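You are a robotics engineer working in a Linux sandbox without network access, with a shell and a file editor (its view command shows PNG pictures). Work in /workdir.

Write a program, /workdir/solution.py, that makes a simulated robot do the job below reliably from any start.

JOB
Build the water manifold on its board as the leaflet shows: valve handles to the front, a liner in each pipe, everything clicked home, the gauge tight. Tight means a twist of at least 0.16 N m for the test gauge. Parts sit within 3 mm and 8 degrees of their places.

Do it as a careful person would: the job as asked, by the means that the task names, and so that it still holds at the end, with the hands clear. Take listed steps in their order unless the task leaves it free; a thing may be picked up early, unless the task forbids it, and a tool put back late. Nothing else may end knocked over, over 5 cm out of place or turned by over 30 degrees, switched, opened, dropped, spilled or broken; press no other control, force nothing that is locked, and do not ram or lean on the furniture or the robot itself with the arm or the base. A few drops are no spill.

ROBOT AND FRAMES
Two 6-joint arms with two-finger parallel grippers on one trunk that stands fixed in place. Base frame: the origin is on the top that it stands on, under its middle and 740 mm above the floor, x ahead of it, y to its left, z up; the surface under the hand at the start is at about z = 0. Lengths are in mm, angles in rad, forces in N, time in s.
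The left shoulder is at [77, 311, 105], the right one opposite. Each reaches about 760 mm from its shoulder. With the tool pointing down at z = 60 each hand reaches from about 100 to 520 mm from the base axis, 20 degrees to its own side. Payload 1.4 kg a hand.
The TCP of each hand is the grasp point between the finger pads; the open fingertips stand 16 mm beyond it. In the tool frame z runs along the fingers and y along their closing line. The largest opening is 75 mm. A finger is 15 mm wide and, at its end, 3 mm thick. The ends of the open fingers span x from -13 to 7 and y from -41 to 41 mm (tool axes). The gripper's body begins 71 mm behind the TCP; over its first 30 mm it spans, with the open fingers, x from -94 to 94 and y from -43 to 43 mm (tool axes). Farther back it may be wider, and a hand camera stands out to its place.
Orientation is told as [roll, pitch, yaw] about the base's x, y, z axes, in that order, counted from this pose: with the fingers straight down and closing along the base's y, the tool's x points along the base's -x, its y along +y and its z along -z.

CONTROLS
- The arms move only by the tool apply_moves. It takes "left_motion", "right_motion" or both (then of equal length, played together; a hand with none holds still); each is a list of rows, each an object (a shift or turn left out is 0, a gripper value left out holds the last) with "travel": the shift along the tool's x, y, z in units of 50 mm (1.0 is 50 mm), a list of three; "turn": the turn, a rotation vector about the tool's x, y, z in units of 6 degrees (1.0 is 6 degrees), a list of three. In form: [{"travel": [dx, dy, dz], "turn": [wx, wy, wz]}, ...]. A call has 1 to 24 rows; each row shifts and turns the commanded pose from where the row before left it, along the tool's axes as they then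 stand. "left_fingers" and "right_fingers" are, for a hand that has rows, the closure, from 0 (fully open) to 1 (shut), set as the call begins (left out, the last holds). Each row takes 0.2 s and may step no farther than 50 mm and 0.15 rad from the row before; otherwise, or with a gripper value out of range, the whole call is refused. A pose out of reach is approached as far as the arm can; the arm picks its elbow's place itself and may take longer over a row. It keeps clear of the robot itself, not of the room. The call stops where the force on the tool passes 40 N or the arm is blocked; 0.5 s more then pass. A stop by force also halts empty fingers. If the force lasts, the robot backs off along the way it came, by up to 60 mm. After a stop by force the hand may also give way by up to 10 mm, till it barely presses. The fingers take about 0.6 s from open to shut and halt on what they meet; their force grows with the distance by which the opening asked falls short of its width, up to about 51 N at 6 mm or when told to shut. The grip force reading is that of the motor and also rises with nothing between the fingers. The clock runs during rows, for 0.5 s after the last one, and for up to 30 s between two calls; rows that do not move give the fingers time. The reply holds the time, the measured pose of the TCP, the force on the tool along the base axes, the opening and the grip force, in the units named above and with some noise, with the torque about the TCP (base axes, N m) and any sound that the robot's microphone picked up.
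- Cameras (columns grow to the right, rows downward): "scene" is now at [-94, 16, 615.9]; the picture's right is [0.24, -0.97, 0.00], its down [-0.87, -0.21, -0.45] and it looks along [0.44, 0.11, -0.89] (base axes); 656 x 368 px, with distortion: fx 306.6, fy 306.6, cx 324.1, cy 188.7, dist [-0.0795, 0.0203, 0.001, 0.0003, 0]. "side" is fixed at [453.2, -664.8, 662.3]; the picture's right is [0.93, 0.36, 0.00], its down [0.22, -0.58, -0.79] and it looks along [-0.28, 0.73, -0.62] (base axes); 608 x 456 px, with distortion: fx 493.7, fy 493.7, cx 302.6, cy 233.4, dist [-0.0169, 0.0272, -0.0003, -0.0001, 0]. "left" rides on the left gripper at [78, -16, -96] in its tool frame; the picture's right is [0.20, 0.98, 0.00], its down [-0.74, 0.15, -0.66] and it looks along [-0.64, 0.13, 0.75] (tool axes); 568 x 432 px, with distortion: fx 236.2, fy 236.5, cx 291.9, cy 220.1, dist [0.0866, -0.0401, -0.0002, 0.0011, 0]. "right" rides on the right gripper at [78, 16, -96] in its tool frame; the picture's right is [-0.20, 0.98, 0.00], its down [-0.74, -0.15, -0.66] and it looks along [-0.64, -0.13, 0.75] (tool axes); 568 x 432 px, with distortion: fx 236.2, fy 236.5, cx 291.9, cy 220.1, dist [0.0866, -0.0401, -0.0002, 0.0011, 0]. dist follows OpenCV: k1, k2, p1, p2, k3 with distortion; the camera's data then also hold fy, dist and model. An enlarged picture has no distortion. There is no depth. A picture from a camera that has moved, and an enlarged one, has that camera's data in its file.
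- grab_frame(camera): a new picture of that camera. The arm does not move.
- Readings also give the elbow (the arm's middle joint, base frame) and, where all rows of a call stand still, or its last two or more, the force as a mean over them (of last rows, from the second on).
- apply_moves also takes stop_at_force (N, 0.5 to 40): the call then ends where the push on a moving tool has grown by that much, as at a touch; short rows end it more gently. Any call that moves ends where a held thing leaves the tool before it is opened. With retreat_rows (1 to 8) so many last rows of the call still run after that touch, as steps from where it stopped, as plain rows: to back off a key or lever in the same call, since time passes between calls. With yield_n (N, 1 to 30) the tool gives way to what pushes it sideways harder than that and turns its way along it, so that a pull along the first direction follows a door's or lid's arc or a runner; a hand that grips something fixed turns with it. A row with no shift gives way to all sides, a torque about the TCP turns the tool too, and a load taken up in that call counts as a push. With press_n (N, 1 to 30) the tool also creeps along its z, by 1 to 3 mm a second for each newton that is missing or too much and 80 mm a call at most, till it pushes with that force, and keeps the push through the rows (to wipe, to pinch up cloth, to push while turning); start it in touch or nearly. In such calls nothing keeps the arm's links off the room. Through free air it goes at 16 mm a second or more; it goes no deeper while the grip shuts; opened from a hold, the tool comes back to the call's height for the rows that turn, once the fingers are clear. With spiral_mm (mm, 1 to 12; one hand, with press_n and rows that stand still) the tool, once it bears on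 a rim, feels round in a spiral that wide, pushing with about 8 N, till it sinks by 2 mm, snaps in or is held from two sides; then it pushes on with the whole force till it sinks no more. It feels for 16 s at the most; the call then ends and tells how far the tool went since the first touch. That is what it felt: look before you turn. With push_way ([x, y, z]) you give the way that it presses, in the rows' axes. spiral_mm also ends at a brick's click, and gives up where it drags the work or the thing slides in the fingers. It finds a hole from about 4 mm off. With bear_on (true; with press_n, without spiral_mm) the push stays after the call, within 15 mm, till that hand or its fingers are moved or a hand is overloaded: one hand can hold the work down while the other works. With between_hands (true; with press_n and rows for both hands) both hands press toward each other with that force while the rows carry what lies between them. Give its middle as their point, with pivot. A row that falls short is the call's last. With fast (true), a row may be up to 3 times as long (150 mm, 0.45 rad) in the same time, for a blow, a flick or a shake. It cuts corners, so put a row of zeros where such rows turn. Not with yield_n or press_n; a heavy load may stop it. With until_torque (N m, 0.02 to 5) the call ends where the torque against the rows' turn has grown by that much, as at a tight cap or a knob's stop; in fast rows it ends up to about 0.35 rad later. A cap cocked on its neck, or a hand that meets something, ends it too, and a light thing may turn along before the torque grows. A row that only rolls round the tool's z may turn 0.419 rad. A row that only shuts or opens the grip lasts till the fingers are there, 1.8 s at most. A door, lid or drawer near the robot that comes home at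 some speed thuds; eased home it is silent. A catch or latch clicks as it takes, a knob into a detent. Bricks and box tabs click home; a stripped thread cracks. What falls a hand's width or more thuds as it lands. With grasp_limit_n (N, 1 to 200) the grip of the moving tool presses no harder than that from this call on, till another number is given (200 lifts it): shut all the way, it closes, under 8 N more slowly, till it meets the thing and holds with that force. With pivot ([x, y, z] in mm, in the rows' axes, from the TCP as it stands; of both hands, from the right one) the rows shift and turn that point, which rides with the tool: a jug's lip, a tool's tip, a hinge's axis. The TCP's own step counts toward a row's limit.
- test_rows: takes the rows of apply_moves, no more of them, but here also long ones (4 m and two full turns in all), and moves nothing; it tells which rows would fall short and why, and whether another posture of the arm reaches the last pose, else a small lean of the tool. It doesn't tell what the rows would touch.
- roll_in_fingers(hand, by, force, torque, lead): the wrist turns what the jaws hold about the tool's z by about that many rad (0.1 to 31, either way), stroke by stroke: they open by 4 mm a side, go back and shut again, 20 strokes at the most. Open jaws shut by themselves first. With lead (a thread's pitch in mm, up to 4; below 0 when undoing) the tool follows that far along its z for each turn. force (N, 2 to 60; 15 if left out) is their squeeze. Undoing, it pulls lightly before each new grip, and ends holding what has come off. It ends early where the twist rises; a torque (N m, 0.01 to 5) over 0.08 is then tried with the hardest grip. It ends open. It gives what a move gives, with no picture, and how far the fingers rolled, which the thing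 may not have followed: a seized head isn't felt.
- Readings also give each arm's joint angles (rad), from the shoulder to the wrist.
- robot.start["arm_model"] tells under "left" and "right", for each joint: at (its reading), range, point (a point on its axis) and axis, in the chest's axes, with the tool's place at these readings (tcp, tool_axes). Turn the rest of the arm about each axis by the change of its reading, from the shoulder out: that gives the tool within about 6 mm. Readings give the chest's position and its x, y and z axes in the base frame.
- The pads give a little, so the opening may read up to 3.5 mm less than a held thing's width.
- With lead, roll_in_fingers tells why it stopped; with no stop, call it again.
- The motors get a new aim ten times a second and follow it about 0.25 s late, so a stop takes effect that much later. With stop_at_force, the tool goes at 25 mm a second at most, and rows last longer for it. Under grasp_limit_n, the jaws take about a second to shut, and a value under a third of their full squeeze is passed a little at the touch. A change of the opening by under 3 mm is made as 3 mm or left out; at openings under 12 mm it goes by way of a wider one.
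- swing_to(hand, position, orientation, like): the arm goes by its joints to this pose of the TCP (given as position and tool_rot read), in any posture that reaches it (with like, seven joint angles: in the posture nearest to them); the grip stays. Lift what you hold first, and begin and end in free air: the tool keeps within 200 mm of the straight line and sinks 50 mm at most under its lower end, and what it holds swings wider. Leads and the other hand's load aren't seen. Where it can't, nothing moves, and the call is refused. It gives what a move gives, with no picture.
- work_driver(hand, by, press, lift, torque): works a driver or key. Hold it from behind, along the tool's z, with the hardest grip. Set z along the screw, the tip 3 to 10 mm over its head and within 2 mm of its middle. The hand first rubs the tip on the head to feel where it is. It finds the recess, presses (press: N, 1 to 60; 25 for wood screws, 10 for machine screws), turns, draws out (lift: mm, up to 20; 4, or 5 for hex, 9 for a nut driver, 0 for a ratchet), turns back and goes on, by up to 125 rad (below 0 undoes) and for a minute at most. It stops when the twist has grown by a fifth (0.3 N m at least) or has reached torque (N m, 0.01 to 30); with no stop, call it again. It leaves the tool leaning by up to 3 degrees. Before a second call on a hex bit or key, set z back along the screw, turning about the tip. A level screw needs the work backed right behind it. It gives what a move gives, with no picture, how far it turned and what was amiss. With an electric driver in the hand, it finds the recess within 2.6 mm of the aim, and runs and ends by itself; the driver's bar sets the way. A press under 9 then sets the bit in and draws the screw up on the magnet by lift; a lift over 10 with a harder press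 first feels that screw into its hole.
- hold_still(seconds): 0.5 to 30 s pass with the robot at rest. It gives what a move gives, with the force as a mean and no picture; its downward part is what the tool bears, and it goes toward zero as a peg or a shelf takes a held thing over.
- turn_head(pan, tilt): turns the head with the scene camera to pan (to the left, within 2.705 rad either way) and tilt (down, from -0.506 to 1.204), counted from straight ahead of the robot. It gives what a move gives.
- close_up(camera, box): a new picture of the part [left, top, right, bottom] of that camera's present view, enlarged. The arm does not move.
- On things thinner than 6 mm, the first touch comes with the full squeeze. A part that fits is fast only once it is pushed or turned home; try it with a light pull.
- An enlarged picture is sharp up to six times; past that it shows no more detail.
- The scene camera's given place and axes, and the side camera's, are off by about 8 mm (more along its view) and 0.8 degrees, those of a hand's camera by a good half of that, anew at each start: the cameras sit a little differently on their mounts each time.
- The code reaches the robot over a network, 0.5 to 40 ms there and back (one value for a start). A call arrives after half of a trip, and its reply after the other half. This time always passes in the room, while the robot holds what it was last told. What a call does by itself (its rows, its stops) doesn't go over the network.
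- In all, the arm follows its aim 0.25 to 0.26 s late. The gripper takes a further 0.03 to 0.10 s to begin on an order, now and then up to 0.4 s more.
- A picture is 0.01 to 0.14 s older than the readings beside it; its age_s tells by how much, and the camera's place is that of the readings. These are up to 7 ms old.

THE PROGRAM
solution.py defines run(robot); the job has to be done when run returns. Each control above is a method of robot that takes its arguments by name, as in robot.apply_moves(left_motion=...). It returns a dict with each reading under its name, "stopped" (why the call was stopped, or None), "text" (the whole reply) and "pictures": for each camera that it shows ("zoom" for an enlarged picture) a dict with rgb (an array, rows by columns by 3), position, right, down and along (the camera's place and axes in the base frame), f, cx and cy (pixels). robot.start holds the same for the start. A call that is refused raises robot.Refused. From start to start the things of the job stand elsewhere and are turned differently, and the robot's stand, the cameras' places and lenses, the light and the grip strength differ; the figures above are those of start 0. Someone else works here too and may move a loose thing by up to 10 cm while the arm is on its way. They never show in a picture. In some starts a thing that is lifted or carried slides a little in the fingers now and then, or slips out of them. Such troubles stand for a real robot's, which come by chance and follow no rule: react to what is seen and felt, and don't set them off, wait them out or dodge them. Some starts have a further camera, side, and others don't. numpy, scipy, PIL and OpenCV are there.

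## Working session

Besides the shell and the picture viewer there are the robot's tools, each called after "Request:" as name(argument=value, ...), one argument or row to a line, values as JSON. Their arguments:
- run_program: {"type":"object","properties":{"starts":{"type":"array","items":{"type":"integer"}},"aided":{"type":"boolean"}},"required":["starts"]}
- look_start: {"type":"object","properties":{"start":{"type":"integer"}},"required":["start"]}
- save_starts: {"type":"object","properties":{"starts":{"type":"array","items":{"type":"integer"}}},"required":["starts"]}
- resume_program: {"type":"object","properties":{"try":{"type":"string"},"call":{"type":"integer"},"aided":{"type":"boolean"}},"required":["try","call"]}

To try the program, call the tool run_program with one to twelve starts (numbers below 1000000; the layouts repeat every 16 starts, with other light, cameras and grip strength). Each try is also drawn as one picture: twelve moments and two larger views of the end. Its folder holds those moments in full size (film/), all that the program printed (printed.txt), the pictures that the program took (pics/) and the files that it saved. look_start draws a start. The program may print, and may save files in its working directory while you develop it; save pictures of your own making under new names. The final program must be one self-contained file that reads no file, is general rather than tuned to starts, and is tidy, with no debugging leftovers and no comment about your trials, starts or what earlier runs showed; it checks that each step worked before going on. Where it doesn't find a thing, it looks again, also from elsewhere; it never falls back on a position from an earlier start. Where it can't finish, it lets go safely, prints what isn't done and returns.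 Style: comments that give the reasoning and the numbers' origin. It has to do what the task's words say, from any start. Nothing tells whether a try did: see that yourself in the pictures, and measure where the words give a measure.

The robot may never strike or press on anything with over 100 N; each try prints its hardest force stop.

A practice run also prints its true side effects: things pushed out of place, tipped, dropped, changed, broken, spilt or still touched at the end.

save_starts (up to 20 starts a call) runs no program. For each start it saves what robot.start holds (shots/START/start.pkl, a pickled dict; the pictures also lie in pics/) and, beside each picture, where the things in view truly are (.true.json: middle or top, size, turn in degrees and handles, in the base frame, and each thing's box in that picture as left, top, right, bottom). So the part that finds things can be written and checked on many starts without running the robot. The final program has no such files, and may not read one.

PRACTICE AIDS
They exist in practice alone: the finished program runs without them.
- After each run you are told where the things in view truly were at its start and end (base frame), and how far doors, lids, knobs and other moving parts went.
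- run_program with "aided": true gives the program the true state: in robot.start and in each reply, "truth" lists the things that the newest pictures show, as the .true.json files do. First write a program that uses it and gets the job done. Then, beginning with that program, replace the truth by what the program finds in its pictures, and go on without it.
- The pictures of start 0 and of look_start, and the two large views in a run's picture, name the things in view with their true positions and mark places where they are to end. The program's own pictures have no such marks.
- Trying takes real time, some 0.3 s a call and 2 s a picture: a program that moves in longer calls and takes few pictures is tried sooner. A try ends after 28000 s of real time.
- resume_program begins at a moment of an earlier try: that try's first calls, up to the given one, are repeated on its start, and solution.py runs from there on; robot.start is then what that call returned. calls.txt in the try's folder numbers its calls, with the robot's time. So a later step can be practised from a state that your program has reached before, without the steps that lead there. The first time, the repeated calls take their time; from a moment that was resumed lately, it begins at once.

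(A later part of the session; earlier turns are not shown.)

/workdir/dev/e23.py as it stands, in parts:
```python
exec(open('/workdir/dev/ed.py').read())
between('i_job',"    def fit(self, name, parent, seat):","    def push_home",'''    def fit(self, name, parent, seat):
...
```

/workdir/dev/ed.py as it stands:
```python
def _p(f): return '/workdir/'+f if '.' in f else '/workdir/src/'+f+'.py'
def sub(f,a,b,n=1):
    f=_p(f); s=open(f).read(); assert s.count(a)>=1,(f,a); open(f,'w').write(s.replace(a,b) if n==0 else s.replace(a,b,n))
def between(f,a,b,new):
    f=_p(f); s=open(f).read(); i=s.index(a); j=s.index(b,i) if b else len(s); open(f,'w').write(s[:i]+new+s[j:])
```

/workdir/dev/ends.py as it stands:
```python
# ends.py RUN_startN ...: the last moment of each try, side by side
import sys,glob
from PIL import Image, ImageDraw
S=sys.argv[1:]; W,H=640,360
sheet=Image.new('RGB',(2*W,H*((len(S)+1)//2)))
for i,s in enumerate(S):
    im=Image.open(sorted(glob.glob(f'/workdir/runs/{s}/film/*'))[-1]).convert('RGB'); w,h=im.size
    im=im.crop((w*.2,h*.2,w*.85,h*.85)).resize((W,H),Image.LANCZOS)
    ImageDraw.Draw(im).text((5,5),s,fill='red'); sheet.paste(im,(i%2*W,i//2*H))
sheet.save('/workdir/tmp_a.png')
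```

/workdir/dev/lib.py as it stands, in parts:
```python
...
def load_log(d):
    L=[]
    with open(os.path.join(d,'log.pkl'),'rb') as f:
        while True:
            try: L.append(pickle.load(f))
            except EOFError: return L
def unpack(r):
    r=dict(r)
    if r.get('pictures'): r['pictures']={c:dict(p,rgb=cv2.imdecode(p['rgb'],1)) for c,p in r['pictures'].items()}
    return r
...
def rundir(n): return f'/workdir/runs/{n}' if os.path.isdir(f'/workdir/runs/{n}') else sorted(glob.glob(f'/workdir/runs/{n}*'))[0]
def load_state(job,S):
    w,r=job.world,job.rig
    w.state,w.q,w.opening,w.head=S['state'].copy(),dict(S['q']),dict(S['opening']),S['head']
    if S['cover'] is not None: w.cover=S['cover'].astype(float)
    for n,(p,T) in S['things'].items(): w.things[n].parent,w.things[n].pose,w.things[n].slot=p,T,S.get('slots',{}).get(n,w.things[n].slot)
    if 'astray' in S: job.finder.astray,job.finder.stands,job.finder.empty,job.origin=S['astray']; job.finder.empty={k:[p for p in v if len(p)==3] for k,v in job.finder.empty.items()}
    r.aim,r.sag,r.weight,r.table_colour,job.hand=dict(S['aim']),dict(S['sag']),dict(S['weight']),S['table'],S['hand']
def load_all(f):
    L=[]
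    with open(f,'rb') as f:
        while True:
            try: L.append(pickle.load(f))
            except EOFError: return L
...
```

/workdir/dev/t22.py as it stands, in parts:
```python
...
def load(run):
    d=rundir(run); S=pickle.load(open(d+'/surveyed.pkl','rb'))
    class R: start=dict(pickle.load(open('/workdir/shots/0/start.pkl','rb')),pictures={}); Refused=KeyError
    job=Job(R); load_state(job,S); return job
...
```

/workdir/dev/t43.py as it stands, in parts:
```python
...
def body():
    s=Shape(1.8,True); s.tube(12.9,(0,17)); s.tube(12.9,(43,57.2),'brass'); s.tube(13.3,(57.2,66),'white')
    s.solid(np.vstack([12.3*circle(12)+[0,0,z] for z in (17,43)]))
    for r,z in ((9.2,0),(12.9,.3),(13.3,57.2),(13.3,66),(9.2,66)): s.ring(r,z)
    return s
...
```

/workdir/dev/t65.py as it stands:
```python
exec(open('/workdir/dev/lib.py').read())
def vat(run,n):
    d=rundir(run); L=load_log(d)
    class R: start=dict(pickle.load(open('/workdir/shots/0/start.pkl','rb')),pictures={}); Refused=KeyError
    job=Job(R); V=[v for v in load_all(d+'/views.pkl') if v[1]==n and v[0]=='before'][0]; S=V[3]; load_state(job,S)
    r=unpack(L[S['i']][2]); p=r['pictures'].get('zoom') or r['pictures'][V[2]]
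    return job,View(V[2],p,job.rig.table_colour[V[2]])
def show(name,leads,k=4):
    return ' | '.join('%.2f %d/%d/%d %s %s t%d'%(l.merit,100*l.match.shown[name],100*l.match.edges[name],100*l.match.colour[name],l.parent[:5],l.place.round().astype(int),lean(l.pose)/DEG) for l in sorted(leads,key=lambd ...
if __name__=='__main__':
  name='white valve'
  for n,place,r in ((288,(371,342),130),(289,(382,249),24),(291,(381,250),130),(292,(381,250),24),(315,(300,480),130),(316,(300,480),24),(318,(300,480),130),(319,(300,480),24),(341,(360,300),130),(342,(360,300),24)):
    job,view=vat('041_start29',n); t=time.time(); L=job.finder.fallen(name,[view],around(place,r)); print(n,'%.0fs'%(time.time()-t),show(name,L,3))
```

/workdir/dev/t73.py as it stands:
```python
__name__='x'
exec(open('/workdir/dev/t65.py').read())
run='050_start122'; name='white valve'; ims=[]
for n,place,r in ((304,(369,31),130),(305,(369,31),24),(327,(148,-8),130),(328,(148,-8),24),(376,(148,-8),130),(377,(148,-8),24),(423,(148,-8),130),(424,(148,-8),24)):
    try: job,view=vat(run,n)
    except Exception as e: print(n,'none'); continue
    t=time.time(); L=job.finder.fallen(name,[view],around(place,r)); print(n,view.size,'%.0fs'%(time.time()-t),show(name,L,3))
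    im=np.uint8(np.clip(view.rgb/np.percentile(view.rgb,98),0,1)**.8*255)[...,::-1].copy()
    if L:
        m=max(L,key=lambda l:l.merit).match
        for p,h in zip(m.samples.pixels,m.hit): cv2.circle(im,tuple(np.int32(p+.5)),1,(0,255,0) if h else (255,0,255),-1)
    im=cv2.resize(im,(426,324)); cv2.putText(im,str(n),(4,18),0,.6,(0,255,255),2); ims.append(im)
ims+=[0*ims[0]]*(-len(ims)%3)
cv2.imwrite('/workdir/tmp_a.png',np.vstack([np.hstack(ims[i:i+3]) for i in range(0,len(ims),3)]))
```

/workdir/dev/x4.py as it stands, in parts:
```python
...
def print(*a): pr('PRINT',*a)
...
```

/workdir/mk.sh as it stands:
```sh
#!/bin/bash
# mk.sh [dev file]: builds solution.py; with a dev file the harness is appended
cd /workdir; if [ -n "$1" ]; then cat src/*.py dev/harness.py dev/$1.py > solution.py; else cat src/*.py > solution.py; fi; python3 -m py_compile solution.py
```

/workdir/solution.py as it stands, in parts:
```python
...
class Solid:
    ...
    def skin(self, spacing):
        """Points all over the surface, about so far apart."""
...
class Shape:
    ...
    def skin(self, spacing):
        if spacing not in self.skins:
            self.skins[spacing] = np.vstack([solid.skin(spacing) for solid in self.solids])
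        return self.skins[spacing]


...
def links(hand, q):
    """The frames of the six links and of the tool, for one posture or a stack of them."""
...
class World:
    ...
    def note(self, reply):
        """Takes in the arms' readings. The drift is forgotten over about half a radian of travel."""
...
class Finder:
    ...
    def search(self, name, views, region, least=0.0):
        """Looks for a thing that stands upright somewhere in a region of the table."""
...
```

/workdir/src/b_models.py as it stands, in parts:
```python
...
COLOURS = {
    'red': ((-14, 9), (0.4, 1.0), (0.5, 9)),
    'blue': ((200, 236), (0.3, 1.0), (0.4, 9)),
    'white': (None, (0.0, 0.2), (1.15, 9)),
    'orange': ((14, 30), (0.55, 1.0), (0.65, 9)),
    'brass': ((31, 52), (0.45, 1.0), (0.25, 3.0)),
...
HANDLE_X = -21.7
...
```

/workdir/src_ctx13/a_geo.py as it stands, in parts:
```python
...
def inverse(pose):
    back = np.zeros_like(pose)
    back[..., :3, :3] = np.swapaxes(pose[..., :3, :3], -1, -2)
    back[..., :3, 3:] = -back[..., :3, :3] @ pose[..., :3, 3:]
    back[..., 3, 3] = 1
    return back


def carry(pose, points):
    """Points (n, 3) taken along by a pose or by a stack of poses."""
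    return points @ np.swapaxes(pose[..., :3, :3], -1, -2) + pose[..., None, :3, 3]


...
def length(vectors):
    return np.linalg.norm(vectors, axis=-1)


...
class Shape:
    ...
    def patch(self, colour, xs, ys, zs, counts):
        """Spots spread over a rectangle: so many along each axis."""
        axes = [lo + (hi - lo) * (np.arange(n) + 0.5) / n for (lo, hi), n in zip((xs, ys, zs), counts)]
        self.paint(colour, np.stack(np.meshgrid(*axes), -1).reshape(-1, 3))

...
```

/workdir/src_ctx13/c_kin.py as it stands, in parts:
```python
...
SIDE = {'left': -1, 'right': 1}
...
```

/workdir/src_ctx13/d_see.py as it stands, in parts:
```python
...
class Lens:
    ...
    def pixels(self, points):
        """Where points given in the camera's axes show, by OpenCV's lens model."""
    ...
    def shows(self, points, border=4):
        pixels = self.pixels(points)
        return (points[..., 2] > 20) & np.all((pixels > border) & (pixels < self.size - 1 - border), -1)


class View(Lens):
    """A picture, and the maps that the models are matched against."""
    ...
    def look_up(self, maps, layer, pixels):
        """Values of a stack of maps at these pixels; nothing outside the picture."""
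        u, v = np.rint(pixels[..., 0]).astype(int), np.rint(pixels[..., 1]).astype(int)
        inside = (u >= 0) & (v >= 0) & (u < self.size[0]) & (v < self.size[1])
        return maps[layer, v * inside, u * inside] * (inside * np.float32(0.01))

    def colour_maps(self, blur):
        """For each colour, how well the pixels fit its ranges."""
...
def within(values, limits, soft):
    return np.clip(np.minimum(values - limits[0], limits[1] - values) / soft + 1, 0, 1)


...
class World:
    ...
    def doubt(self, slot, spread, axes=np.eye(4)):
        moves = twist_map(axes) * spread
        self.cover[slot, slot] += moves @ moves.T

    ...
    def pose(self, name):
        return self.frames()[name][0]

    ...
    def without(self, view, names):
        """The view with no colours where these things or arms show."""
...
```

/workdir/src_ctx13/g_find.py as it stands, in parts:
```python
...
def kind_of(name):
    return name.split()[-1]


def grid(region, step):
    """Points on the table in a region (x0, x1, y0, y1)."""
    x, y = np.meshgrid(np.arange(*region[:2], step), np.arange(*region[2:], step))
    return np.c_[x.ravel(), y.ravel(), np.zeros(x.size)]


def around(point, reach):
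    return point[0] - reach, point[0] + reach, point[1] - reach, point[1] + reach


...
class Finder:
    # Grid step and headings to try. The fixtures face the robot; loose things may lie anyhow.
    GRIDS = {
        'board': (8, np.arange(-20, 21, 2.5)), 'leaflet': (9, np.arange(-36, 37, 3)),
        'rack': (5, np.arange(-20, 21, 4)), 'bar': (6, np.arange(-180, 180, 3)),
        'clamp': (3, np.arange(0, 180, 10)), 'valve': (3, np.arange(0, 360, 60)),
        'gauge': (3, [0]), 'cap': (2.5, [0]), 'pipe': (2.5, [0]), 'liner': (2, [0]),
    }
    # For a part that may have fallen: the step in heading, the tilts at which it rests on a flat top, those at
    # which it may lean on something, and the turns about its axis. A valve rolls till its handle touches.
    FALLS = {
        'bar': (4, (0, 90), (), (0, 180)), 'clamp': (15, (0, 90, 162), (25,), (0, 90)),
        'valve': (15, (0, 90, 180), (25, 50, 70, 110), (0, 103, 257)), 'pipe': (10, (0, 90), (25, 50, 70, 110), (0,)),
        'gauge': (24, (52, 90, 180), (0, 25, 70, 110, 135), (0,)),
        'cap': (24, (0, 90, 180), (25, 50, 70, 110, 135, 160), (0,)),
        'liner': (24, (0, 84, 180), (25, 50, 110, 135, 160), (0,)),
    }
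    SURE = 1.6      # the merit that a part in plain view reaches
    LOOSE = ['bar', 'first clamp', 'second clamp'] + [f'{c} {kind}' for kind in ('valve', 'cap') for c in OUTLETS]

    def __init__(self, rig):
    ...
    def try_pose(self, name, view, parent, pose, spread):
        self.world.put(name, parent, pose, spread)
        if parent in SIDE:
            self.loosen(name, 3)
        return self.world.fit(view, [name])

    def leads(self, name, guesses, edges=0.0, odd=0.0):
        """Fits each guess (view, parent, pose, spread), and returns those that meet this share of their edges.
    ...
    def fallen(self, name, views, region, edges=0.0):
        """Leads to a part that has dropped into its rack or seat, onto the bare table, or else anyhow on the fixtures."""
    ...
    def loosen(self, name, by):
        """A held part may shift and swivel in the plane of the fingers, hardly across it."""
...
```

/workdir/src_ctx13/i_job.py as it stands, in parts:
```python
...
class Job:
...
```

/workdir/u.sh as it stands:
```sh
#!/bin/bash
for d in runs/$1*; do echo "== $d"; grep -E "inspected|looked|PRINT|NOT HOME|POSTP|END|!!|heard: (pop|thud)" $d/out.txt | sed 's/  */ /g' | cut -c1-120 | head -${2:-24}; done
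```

View /workdir/tmp_a.png

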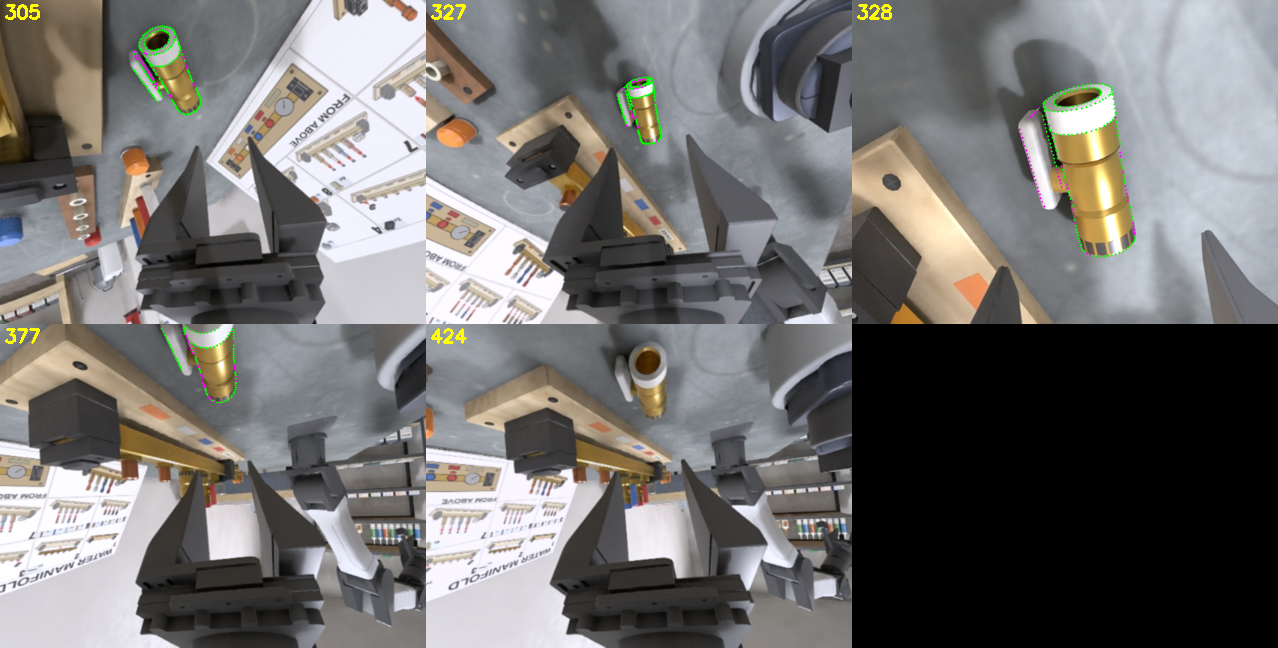

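```bash
cd /workdir && export OMP_NUM_THREADS=1 && sed -n '/^COLOURS/,/^}/p' src/b_models.py; sed -n 30,70p src/d_see.py; sed -n '/^def valve_shape/,/^def /p' src/b_models.py; cat > dev/t74.py <<'E'
__name__='x'
exec(open('/workdir/dev/t65.py').read())
name='white valve'
for n,place,r in ((305,(369,31),24),(328,(148,-8),24)):
    job,view=vat('050_start122',n); m=max(job.finder.fallen(name,[view],around(place,r)),key=lambda l:l.merit).match; s=m.samples
    hsv=cv2.cvtColor(np.float32(view.rgb),cv2.COLOR_RGB2HSV); px=np.int32(s.spots+.5); H=hsv[px[:,1],px[:,0]]; t=view.look_up(view.colour_maps(1),s.colours,s.spots)
    for c in np.unique(s.colours):
        k=s.colours==c; print(n,list(COLOURS)[c],k.sum(),'tint %.2f'%t[k].mean(),np.percentile(H[k],[10,50,90],axis=0).T.round(2).tolist())
E
python3 dev/t74.py | sed 's/\(\.[0-9][0-9]\)[0-9]*/\1/g'
```

```text
COLOURS = {
    'red': ((-14, 9), (0.4, 1.0), (0.5, 9)),
    'blue': ((200, 236), (0.3, 1.0), (0.4, 9)),
    'white': (None, (0.0, 0.2), (1.15, 9)),
    'orange': ((14, 30), (0.55, 1.0), (0.65, 9)),
    'brass': ((31, 52), (0.45, 1.0), (0.25, 3.0)),
    'copper': ((12, 29), (0.45, 1.0), (0.3, 9)),
    'wood': ((22, 60), (0.14, 0.45), (0.8, 9)),
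    'brown': ((8, 28), (0.35, 0.7), (0.35, 1.5)),
    'cream': ((25, 65), (0.12, 0.45), (0.55, 9)),
    'black': (None, (0.0, 0.3), (0.0, 0.75)),
    'steel': (None, (0.0, 0.3), (0.2, 1.2)),
}
class View(Lens):
    """A picture, and the maps that the models are matched against."""
    TURNS = 8   # edge directions told apart

    def __init__(self, camera, picture, table_colour):
        super().__init__(picture)
        self.camera = camera
        self.rgb = cv2.GaussianBlur(picture['rgb'].astype(np.float32), (0, 0), 0.7) / np.float32(table_colour)
        self.maps, self.edges = {}, {}      # of colours and of edges, in whole hundredths to save memory
        self.heeded = 1                     # which pixels count for their colour

    def heeding(self, pixels):
        """This view with colours at these pixels only."""
        view = copy(self)
        view.heeded, view.maps = self.heeded * pixels, {}
        return view

    def changed_since(self, earlier):
        """This view with colours only where it differs by more than noise from an earlier, like picture."""
        change = abs(np.log((self.rgb + 0.2) / (earlier + 0.2))).max(2)
        return self.heeding(cv2.dilate(np.uint8(cv2.blur(change, (3, 3)) > 0.1), np.ones((3, 3))))

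    def look_up(self, maps, layer, pixels):
        """Values of a stack of maps at these pixels; nothing outside the picture."""
        u, v = np.rint(pixels[..., 0]).astype(int), np.rint(pixels[..., 1]).astype(int)
        inside = (u >= 0) & (v >= 0) & (u < self.size[0]) & (v < self.size[1])
        return maps[layer, v * inside, u * inside] * (inside * np.float32(0.01))

    def colour_maps(self, blur):
        """For each colour, how well the pixels fit its ranges."""
        if 'colour' not in self.maps:
            hue, saturation, value = cv2.split(cv2.cvtColor(self.rgb, cv2.COLOR_RGB2HSV))
            hue[hue > 300] -= 360
            self.maps['colour'] = [
                np.uint8(100 * self.heeded * within(saturation, saturations, 0.08) * within(value, values, 0.15)
                         * (within(hue, hues, 4) if hues else 1)) for hues, saturations, values in COLOURS.values()]
        if ('colour', blur) not in self.maps:
            self.maps['colour', blur] = np.array([cv2.GaussianBlur(m, (0, 0), blur / 2) for m in self.maps['colour']])
        return self.maps['colour', blur]

    def colour_distance(self, colour, pixels):
def valve_shape(colour):
    """Its handle points along -x."""
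    shape = Shape(1.8, True)
    shape.tube(12.9, (0, 17))
    shape.tube(12.3, (17, 43))
    shape.tube(12.9, (43, 57.2), 'brass')
    shape.tube(13.3, (57.2, 66), colour)
    for radius, z in ((9.2, 0), (12.9, 0.3), (13.3, 57.2), (13.3, 66), (9.2, 66)):
        shape.ring(radius, z)
    shape.paint('brass', 11 * circle(8))
    shape.paint(colour, 11.2 * circle(10) + [0, 0, 66])
    # The handle is a plate with round edges.
    faces = HANDLE_X - 3.05, HANDLE_X + 3.05
    shape.box(faces, (-4.8, 4.8), (24, 60))
    for y in (-4.8, 4.8):
        shape.tube(3.05, (24, 60), at=(HANDLE_X, y))
    # Its ends and its screw, as they show from above, tell how far a held valve has swivelled.
    for x, z in ((-19.1, 62.0), (-24.6, 22.4)):
        shape.lines((x, -6.5, z), (x, 6.5, z))
    screw = circle(10)[:, [2, 0, 1]]
    shape.edge(screw * [0, 2.85, 3.9] + [faces[0], 0, 31.2], np.cross([1, 0, 0], screw))
    for x in faces:
        shape.patch(colour, (x, x), (-6, 6), (34, 60), (1, 3, 4))
    shape.patch(colour, (HANDLE_X, HANDLE_X), (-6, 6), (60, 60), (1, 3, 1))
    return shape


def pipe_shape(colour):
305 white 29 tint 0.22 [[12.11, 87.38, 328.52], [0.01, 0.02, 0.05], [0.66, 0.83, 1.33]]
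305 brass 8 tint 0.75 [[36.22, 38.77, 41.01], [0.35, 0.54, 0.66], [0.74, 0.9, 1.48]]
328 white 30 tint 0.24 [[27.74, 231.85, 337.58], [0.02, 0.04, 0.26], [0.27, 0.77, 1.24]]
328 brass 10 tint 0.60 [[29.14, 40.58, 43.43], [0.19, 0.62, 0.69], [0.67, 0.77, 1.38]]
```

```bash
cd /workdir && export OMP_NUM_THREADS=1 && cat > dev/t75.py <<'E'
__name__='x'
exec(open('/workdir/dev/t65.py').read())
for run in ('050_start122','050_start118','050_start125','048_start126','048_start117'):
    d=rundir(run); L=load_log(d); V=[v for v in load_all(d+'/views.pkl') if v[0]=='before']; out={}
    class R: start=dict(pickle.load(open('/workdir/shots/0/start.pkl','rb')),pictures={}); Refused=KeyError
    job=Job(R)
    for v in V[::3]:
        if v[2]=='scene' or L[v[3]['i']][0]!='grab_frame': continue
        load_state(job,v[3]); r=unpack(L[v[3]['i']][2]); view=View(v[2],r['pictures'][v[2]],job.rig.table_colour[v[2]]); w=job.world
        P=grid((60,480,-560,680),12); P=carry(inverse(w.pose(v[2]+' camera')),P); P=P[view.shows(P)&(length(P)<450)]
        free=w.without(view,[*w.things,*SIDE]).heeded; px=np.int32(view.pixels(P)); px=px[free[px[:,1],px[:,0]]>0]
        if len(px)>20:
            val=view.rgb.max(2); hsv=cv2.cvtColor(view.rgb,cv2.COLOR_RGB2HSV)
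            out.setdefault(v[2],[]).append((np.median(val[px[:,1],px[:,0]]),view.rgb.mean(),np.median(val[hsv[...,1]<.15])))
    for c,o in out.items():
        o=np.array(o); print(run,c,len(o),'table',np.percentile(o[:,0],[0,10,50,90,100]).round(2),'mean',np.percentile(o[:,1],[0,50,100]).round(2),'ref',job.rig.table_colour[c])
E
python3 dev/t75.py
```

```text
050_start122 left 23 table [0.82 0.85 0.94 1.11 1.19] mean [0.79 0.91 1.2 ] ref [115. 114. 103.]
050_start122 right 8 table [0.79 0.82 0.94 1.1  1.14] mean [0.74 0.9  1.16] ref [136. 138. 125.]
050_start118 left 22 table [0.89 0.9  0.96 1.18 1.28] mean [0.87 0.94 1.32] ref [98. 99. 89.]
050_start118 right 4 table [1.01 1.01 1.04 1.19 1.23] mean [1.   1.01 1.09] ref [107.  96.  83.]
050_start125 left 22 table [0.83 0.85 0.93 1.06 1.18] mean [0.75 0.93 1.09] ref [107. 104.  95.]
050_start125 right 4 table [0.89 0.97 1.19 1.24 1.25] mean [0.83 1.23 1.25] ref [109. 103.  91.]
048_start126 right 23 table [0.62 0.81 0.97 1.06 1.15] mean [0.79 1.01 1.22] ref [89. 91. 89.]
048_start126 left 5 table [1.04 1.05 1.11 1.22 1.27] mean [0.98 1.01 1.29] ref [ 96. 101.  96.]
048_start117 left 25 table [0.82 0.87 0.99 1.09 1.15] mean [0.81 0.93 1.19] ref [115. 109.  89.]
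048_start117 right 14 table [0.74 0.78 0.97 1.13 1.16] mean [0.74 0.85 1.1 ] ref [126. 114.  92.]
```

```bash
cd /workdir && export OMP_NUM_THREADS=1 && cat > /tmp/e1.py <<'E'
exec(open('/workdir/dev/ed.py').read())
sub('g_find',"(25, 50, 70, 110), (0, 103, 257))","(25, 50, 70, 110), (0, 50, 100, 260, 310))")
sub('g_find',"A valve rolls till its handle touches.","A valve can roll till its handle touches.")
sub('g_find',"""        if parent in SIDE:
            self.loosen(name, 3)
""","""        if parent in SIDE:
            self.loosen(name, 3)
        elif kind_of(name) == 'valve' and abs(pose[2, 2]) < 0.8:
            self.world.doubt(self.world.things[name].slot, (0, 0, 0, 0, 0, 0.25))
""")
E
python3 /tmp/e1.py && ./mk.sh && sed -i 's/^for n,place,r in .*/for n,place,r in ((302,(369,31),24),(305,(369,31),24),(328,(148,-8),24),(370,(148,-8),24),(377,(148,-8),24),(414,(148,-8),24),(417,(148,-8),24),(424,(148,-8),24)):/; s/show(name,L,3))/show(name,L,3),[int(np.degrees(np.arccos(-job.world.frames(l.match.state)[name][0][2,0]))) for l in L[:0]])/' dev/t73.py && python3 dev/t73.py
```

```text
302 [568 434] 1s 1.61 100/68/68 table [366  27  17] t90 | 1.61 100/70/67 table [366  27  16] t90 []
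305 [568 432] 1s 1.68 100/79/59 table [365  25  17] t90 | 1.58 99/83/36 table [367  21  14] t90 []
328 [568 434] 1s 1.66 100/76/60 table [145  -8  18] t90 []
370 [568 434] 2s 1.65 100/70/74 table [146  -8  18] t90 | 1.64 98/70/80 table [146  -8  18] t90 | 1.54 99/66/64 table [148  -8  15] t90 []
377 [568 432] 3s 1.29 69/62/53 table [146  -3  17] t90 | 1.17 48/57/66 table [137 -33  17] t90 | 1.16 46/60/62 table [138 -32  17] t90 []
414 [568 434] 2s 1.63 100/71/72 table [148  -8  16] t90 []
417 [568 434] 3s 1.53 91/64/76 table [145  -8  19] t90 | 1.52 90/64/71 table [146  -8  19] t90 | 1.52 90/64/71 table [145  -8  19] t90 []
424 [568 432] 4s 1.52 100/75/37 table [145  -6  17] t90 []
```

View /workdir/tmp_a.png

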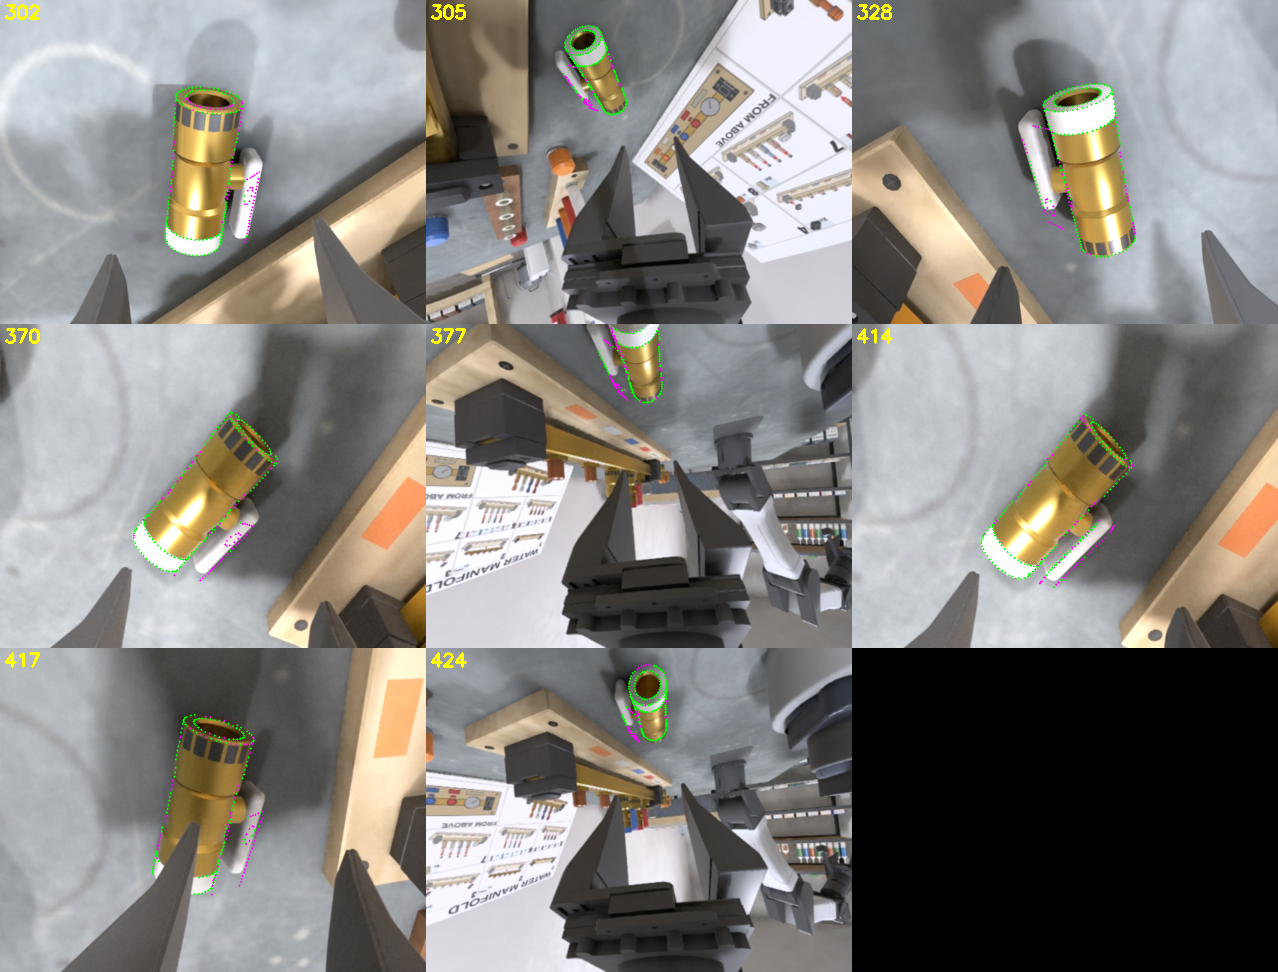

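```bash
cd /workdir && export OMP_NUM_THREADS=1 && cat > /tmp/e1.py <<'E'
exec(open('/workdir/dev/ed.py').read())
sub('g_find',"(0, 50, 100, 260, 310))","(103, 257))")
sub('g_find',"A valve can roll till its handle touches.","A valve rolls till its handle touches.")
sub('b_models',"""    shape.patch(colour, (HANDLE_X, HANDLE_X), (-6, 6), (60, 60), (1, 3, 1))
""","""    shape.patch(colour, (HANDLE_X, HANDLE_X), (-6, 6), (60, 60), (1, 3, 1))
    shape.patch(colour, (HANDLE_X, HANDLE_X), (-7.9, 7.9), (28, 58), (1, 2, 8))
""")
E
python3 /tmp/e1.py && ./mk.sh && sed -n '/    def patch/,/^    def /p' src/a_geo.py | head -12; python3 dev/t73.py; python3 dev/t65.py; cat dev/t64.py | head -30
```

```text
    def patch(self, colour, xs, ys, zs, counts):
        """Spots spread over a rectangle: so many along each axis."""
        axes = [lo + (hi - lo) * (np.arange(n) + 0.5) / n for (lo, hi), n in zip((xs, ys, zs), counts)]
        self.paint(colour, np.stack(np.meshgrid(*axes), -1).reshape(-1, 3))

    def block(self, xs, ys, zs, foot=True):
302 [568 434] 1s 1.62 100/77/49 table [365  26  12] t90 | 1.46 100/63/47 table [373  34  12] t90 []
305 [568 432] 2s  []
328 [568 434] 2s 1.55 100/80/30 table [146  -8  12] t90 | 1.50 100/75/33 table [146  -8  12] t90 | 1.10 93/46/51 table [147  -3  17] t110 []
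370 [568 434] 1s 1.60 100/70/68 table [149  -8  15] t90 | 1.42 100/58/49 table [137  -5  12] t90 []
377 [568 432] 3s 1.31 59/77/40 table [146  -9  12] t90 []
414 [568 434] 2s 1.63 100/71/72 table [148  -8  15] t90 | 1.56 100/76/41 table [148  -8  12] t90 | 1.11 100/46/47 table [146  -8  20] t110 []
417 [568 434] 3s 1.51 91/73/48 table [148  -9  13] t90 | 1.49 91/72/47 table [147  -8  13] t90 | 1.33 91/55/47 table [136  -6  12] t90 []
424 [568 432] 3s  []
288 1s 1.76 97/86/66 table [381 249  11] t90 | 1.75 97/86/65 table [384 251  11] t90
289 1s 1.72 97/85/66 table [382 251  12] t90 | 1.67 95/80/63 table [381 250  13] t90 | 1.45 97/65/45 table [374 260  13] t90
291 2s 1.89 99/86/89 table [380 248  13] t90 | 1.88 99/86/89 table [382 249  14] t90 | 1.85 99/86/85 table [382 246  14] t90
292 1s 1.86 100/79/95 table [380 250  14] t90
315 2s 1.81 100/78/88 table [302 482  12] t90 | 1.80 100/77/88 table [302 480  11] t90
316 2s 1.83 100/77/94 table [301 479  13] t90 | 1.81 100/77/96 table [301 479  13] t90 | 1.62 100/75/57 table [298 491  12] t90
318 3s 1.87 100/86/84 table [301 479  13] t90 | 1.66 100/80/56 table [298 491  12] t90
319 2s 1.80 100/76/93 table [301 479  15] t90 | 1.47 100/67/45 table [300 479  15] t90
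341 3s 1.94 100/93/83 table [365 299  33] t0 | 1.94 100/93/84 table [366 299  33] t0
342 2s 1.89 100/88/83 table [364 300  33] t0
exec(open('/workdir/dev/lib.py').read())
for run in sys.argv[1:]:
    d=rundir(run); R=Replay(d); job=Job(R); t=time.time(); M={}
    ch=Finder.choose
    def c(s,name,leads,least=0.0):
        r=ch(s,name,leads,least)
        if r: M[name]=max(l.merit for l in leads)
        return r
    Finder.choose=c
    try: job.finder.survey()
    except KeyError: print('no views')
    Finder.choose=ch
    old=Job(Replay(d)); load_state(old,pickle.load(open(d+'/surveyed.pkl','rb'))); w,o=job.world,old.world
    bad=[]
    for n,th in w.things.items():
        if n in('holder','gauge'): continue
        if th.slot and (th.parent is None)!=(o.things[n].parent is None): bad.append((n,th.parent))
        elif th.slot and th.parent:
            e=as_six(inverse(o.pose(n))@w.pose(n))
            if length(e[:3])>2.5 or abs(e[5])>.2: bad.append((n,w.pose(n)[:2,3].round(),o.pose(n)[:2,3].round()))
    print(run,'%.0fs'%(time.time()-t),' '.join('%.2f'%M.get(k,0) for k in [c+' cap' for c in OUTLETS]+['gauge']),bad,flush=True)
```

```bash
cd /workdir && export OMP_NUM_THREADS=1 && cat > /tmp/e1.py <<'E'
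exec(open('/workdir/dev/ed.py').read())
sub('b_models',"""    shape.patch(colour, (HANDLE_X, HANDLE_X), (-7.9, 7.9), (28, 58), (1, 2, 8))
""","")
E
python3 /tmp/e1.py && ./mk.sh && python3 dev/t73.py | cut -c1-110; f(){ awk -v a=$2 -v b=$3 '$1>=a && $1<=b' runs/050_start$1/out.txt | grep -v "  fit \| steer \|checkpoint\|  push\|cross" | sed 's/  */ /g' | cut -c1-${4:-210}; }; echo; f 119 608 626; echo; f 125 425 446 140; echo; f 125 735 750
```

```text
302 [568 434] 1s 1.62 100/77/49 table [365  26  12] t90 | 1.46 100/63/47 table [373  34  12] t90 []
305 [568 432] 2s  []
328 [568 434] 2s 1.55 100/80/30 table [146  -8  12] t90 | 1.50 100/75/33 table [146  -8  12] t90 | 1.10 93/46/
370 [568 434] 1s 1.60 100/70/68 table [149  -8  15] t90 | 1.42 100/58/49 table [137  -5  12] t90 []
377 [568 432] 3s 1.31 59/77/40 table [146  -9  12] t90 []
414 [568 434] 2s 1.63 100/71/72 table [148  -8  15] t90 | 1.56 100/76/41 table [148  -8  12] t90 | 1.11 100/46
417 [568 434] 3s 1.51 91/73/48 table [148  -9  13] t90 | 1.49 91/72/47 table [147  -8  13] t90 | 1.33 91/55/47
424 [568 432] 3s  []

612 853 plan red cap left 4.35 pitch 40 red pipe 
614 856 >> apply_moves left hand out of reach, approached as far as the arm can: row 3 (row 3: the arm would meet the robot's body; short by 13.0 mm and 0.0 rad)
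614 856 PRINT Trying again: the left arm was stopped.
616 858 plan red cap left 6.42 pitch 50 red pipe 
619 862 plan red cap left 6.26 pitch 50 red pipe 
621 864 >> apply_moves left hand out of reach, approached as far as the arm can: row 3 (row 3: the arm would meet the robot's body; short by 10.0 mm and 0.0 rad)
621 864 PRINT Trying again: the left arm was stopped.
624 868 plan red cap right 7.04 pitch 0 table 

429 584 sight off [ 0.2 -0.5 12.5 1.3 -3.4 -0.7] hold [ 0.4 0.5 2.7 0.5 -0.8 0. ] 
432 587 lowered off [ 0.1 0.1 1.6 11.3 -14.2 -0.2]
436 591 >> apply_moves heard: snap
437 592 pressed 1
440 595 PRINT Trying again: the right arm does not reach there.
442 598 plan white pipe right 1.19 pitch 20 white valve 
444 599 plan white pipe right 1.24 pitch 25 white valve 
444 599 plan orange pipe right 0.81 pitch 20 orange valve 
446 604 plan orange pipe right 0.81 pitch 20 orange valve 

739 969 HOME white cap off [ 0. -0. 0.8 4.2 1.5 0. ] 
739 969 plan orange cap left 4.15 pitch 25 orange pipe 
739 969 PRINT Trying again: the left arm has no free way.
741 973 plan orange cap left 4.69 pitch 25 orange pipe 
743 976 plan orange cap left 4.85 pitch 25 orange pipe 
745 979 >> apply_moves left hand out of reach, approached as far as the arm can: row 4 (row 4: the arm would meet the robot's body; short by 6.0 mm and 0.052 rad)
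745 979 PRINT Trying again: the left arm was stopped.
747 981 plan orange cap right 5.16 pitch 25 orange pipe 
```

```bash
cd /workdir && export OMP_NUM_THREADS=1 && sed -n '/^def guarded_shape/,/^def /p;/^def camera_shape/,/^def /p;/^def palm_shape/,/^def /p' src/b_models.py | grep -v "^$"; cat > dev/t76.py <<'E'
__name__='x'
exec(open('/workdir/dev/t65.py').read())
import re,glob
for f in sorted(glob.glob('/workdir/runs/0[345]*/out.txt')):
  d=os.path.dirname(f)
  if not os.path.exists(d+'/log.pkl'): continue
  hits=[(int(l.split()[0]),l) for l in open(f) if "robot's body" in l]
  if not hits: continue
  L=load_log(d); n0=int(open(f).readline().split()[0]) if 'RESUME=' in open(d+'/solution.py').read().splitlines()[-1] else 0
  if n0: continue
  job=Job(type('R',(),dict(start=dict(pickle.load(open('/workdir/shots/0/start.pkl','rb')),pictures={}),Refused=KeyError))); w=job.world
  for n,l in hits[:4]:
    r=unpack(L[n][2]); h='left' if 'left hand' in l else 'right'; w.note(r); P=links(h,w.q[h][None]); T=P[6][0]
    pts={'guard':carry(T,w.guarded[h].skin(6)),'cam':carry(T,w.body[h][-1][1].skin(6)),'fore':np.vstack([carry(P[k][0],s.skin(10)) for k,s in w.body[h][1:4]])}
    out=[]
    for k,p in pts.items():
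        dist=length(p[:,:2]); i=np.argmin(dist+np.maximum(0,p[:,2]-70)); j=np.argmin(length(p[:,:2]-np.c_[np.clip(p[:,0],-220,0),0*p[:,0]]))
        out.append('%s %s'%(k,p[j].round().astype(int)))
    print(os.path.basename(d)[:12],n,h,T[:3,3].round().astype(int),re.search('short by.*',l)[0][9:16],*out)
E
python3 dev/t76.py
```

```text
def palm_shape():
    """The fingers' rail, the motor behind it and the wrist's housing, in tool axes."""
    shape = Shape(5)
    shape.box((-94, 8), (-58, 58), (-96, -66))
    shape.tube(32, (-195, -96), at=(-44, 0))
    return shape
def camera_shape(side):
def camera_shape(side):
    """The hand camera on its stalk, with room for the play in its mount."""
    shape = Shape(5)
    centre = shift(84, 17 * side, -104) @ spin(2, 0.2 * side) @ spin(1, -0.71)
    shape.solid(carry(centre, np.array([(x, y, z) for x in (-17, 17) for y in (-17, 17) for z in (-17, 17)], float)))
    shape.solid([(x, y0 + y, z0 + z) for x, y0, z0 in ((-20, 0, -125), (80, 17 * side, -104))
                 for y in (-6, 6) for z in (-6, 6)])
    return shape
def guarded_shape(side):
def guarded_shape(side):
    """The palm and the camera as the robot keeps them off its own arm, mapped with test_rows."""
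    shape = Shape(5)
    shape.box((-94, 8), (-44, 44), (-96, -58))
    shape.tube(17, (-125, -100), at=(84, 18 * side))
    return shape
def link_shape(xs, half_width, zs):
032_start5 261 left [140 375 109] 8.0 mm  guard [ 76 291 230] cam [ 75 280 210] fore [-28 173 333]
035_start9 6 right [ 410 -302  276] 16.0 mm guard [ 258 -271  316] cam [ 263 -263  296] fore [  14 -262  450]
035_start9 6 right [ 410 -302  276] 12.0 mm guard [ 258 -271  316] cam [ 263 -263  296] fore [  14 -262  450]
035_start9 6 right [ 410 -302  276] 14.0 mm guard [ 258 -271  316] cam [ 263 -263  296] fore [  14 -262  450]
035_start9 10 left [278  27 272] 12.0 mm guard [160 119 319] cam [156 118 294] fore [153 123 447]
048_start113 709 left [ 128 -221   72] 16.0 mm guard [ 117 -143  144] cam [169 -75  99] fore [ 74  14 344]
048_start126 895 right [ 110 -422   41] 9.0 mm  guard [ 149 -300  134] cam [ 149 -291  111] fore [  18 -129  327]
050_start119 614 left [ 129 -228   68] 13.0 mm guard [ 136 -156  147] cam [ 189 -125   68] fore [ 94  25 360]
050_start119 621 left [ 128 -227   76] 10.0 mm guard [140 -71  80] cam [135 -76  56] fore [ 85  18 307]
050_start125 745 left [78  1 60] 6.0 mm  guard [ 33  28 181] cam [ 32  29 166] fore [ 81  17 336]
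```

```bash
cd /workdir && export OMP_NUM_THREADS=1 && sed -n 70,84p src/d_see.py && cat > /tmp/e1.py <<'E'
exec(open('/workdir/dev/ed.py').read())
sub('d_see',"""            self.maps['colour'] = [
                np.uint8(100 * self.heeded * within(saturation, saturations, 0.08) * within(value, values, 0.15)
                         * (within(hue, hues, 4) if hues else 1)) for hues, saturations, values in COLOURS.values()]
""","""            maps = {name: np.uint8(100 * self.heeded * within(saturation, saturations, 0.08) * within(value, values, 0.15)
                                   * (within(hue, hues, 4) if hues else 1)) for name, (hues, saturations, values) in COLOURS.items()}
            maps['white'] = np.maximum(maps['white'], maps['steel'] // 6)    # in the shade it is as grey as the table
            self.maps['colour'] = list(maps.values())
""")
E
python3 /tmp/e1.py && ./mk.sh && python3 dev/t73.py | cut -c1-110; nproc; for r in 25 27 28 29 30 31; do python3 dev/t64.py 037_start$r & done; wait
```

```text
    def colour_distance(self, colour, pixels):
        """How far these pixels are from a patch of a colour with a sharp outline."""
        if ('distance', colour) not in self.maps:
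            there = (self.colour_maps(2)[colour] > 50) & (self.edge_maps(2).max(0) > 30)
            self.maps['distance', colour] = cv2.distanceTransform(np.uint8(~there), cv2.DIST_L2, 3)
        return 100 * self.look_up(self.maps['distance', colour][None], 0, pixels)

    def colour_share(self, colours, pixels, size):
        """How much of these colours there is in squares of about this size round the pixels."""
        size = 2 ** round(np.log2(size))
        if ('share', size) not in self.maps:
            self.maps['share', size] = np.array([cv2.blur(m, (size, size)) for m in self.colour_maps(2)])
        return self.look_up(self.maps['share', size], colours, pixels[:, None]).mean(-1)

    def edge_maps(self, blur):
302 [568 434] 1s 1.64 100/77/54 table [365  26  12] t90 | 1.47 100/61/54 table [374  34  12] t90 []
305 [568 432] 1s 1.68 100/89/38 table [364  25  12] t90 | 1.54 100/76/36 table [373  33  11] t90 []
328 [568 434] 2s 1.60 100/81/37 table [146  -8  12] t90 | 1.53 100/75/41 table [146  -8  12] t90 | 1.15 93/47/
370 [568 434] 1s 1.60 100/68/72 table [149  -8  15] t90 | 1.45 100/60/52 table [137  -5  12] t90 []
377 [568 432] 3s 1.34 59/77/46 table [146  -8  12] t90 | 1.32 59/76/46 table [146  -8  12] t90 | 1.26 75/61/45
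414 [568 434] 3s 1.58 100/76/45 table [148  -8  12] t90 | 1.58 100/76/46 table [148  -8  12] t90 | 1.45 100/58
417 [568 434] 3s 1.55 91/74/52 table [148  -9  13] t90 | 1.54 91/73/53 table [148  -9  13] t90 | 1.53 91/74/52
424 [568 432] 3s 1.59 100/82/37 table [146  -8  12] t90 | 1.59 100/82/37 table [147  -9  12] t90 | 1.58 100/81
1
037_start25 83s 1.77 1.86 1.81 1.77 1.93 [('leaflet', array([469.,  31.]), array([466.,  27.])), ('red cap', array([ 111., -453.]), array([318., 369.]))]
037_start29 84s 1.83 1.88 1.86 1.85 1.97 []
037_start31 84s 1.90 1.87 1.84 1.80 1.97 []
037_start27 85s 1.94 1.92 1.88 1.93 1.96 []
037_start30 86s 1.91 1.91 1.96 1.92 1.98 []
037_start28 86s 1.88 1.95 1.91 1.89 1.94 []
```

```bash
cd /workdir && rm -rf src_ctx13; cp -r src src_ctx13; ./mk.sh x4
```

```text
(no output)
```

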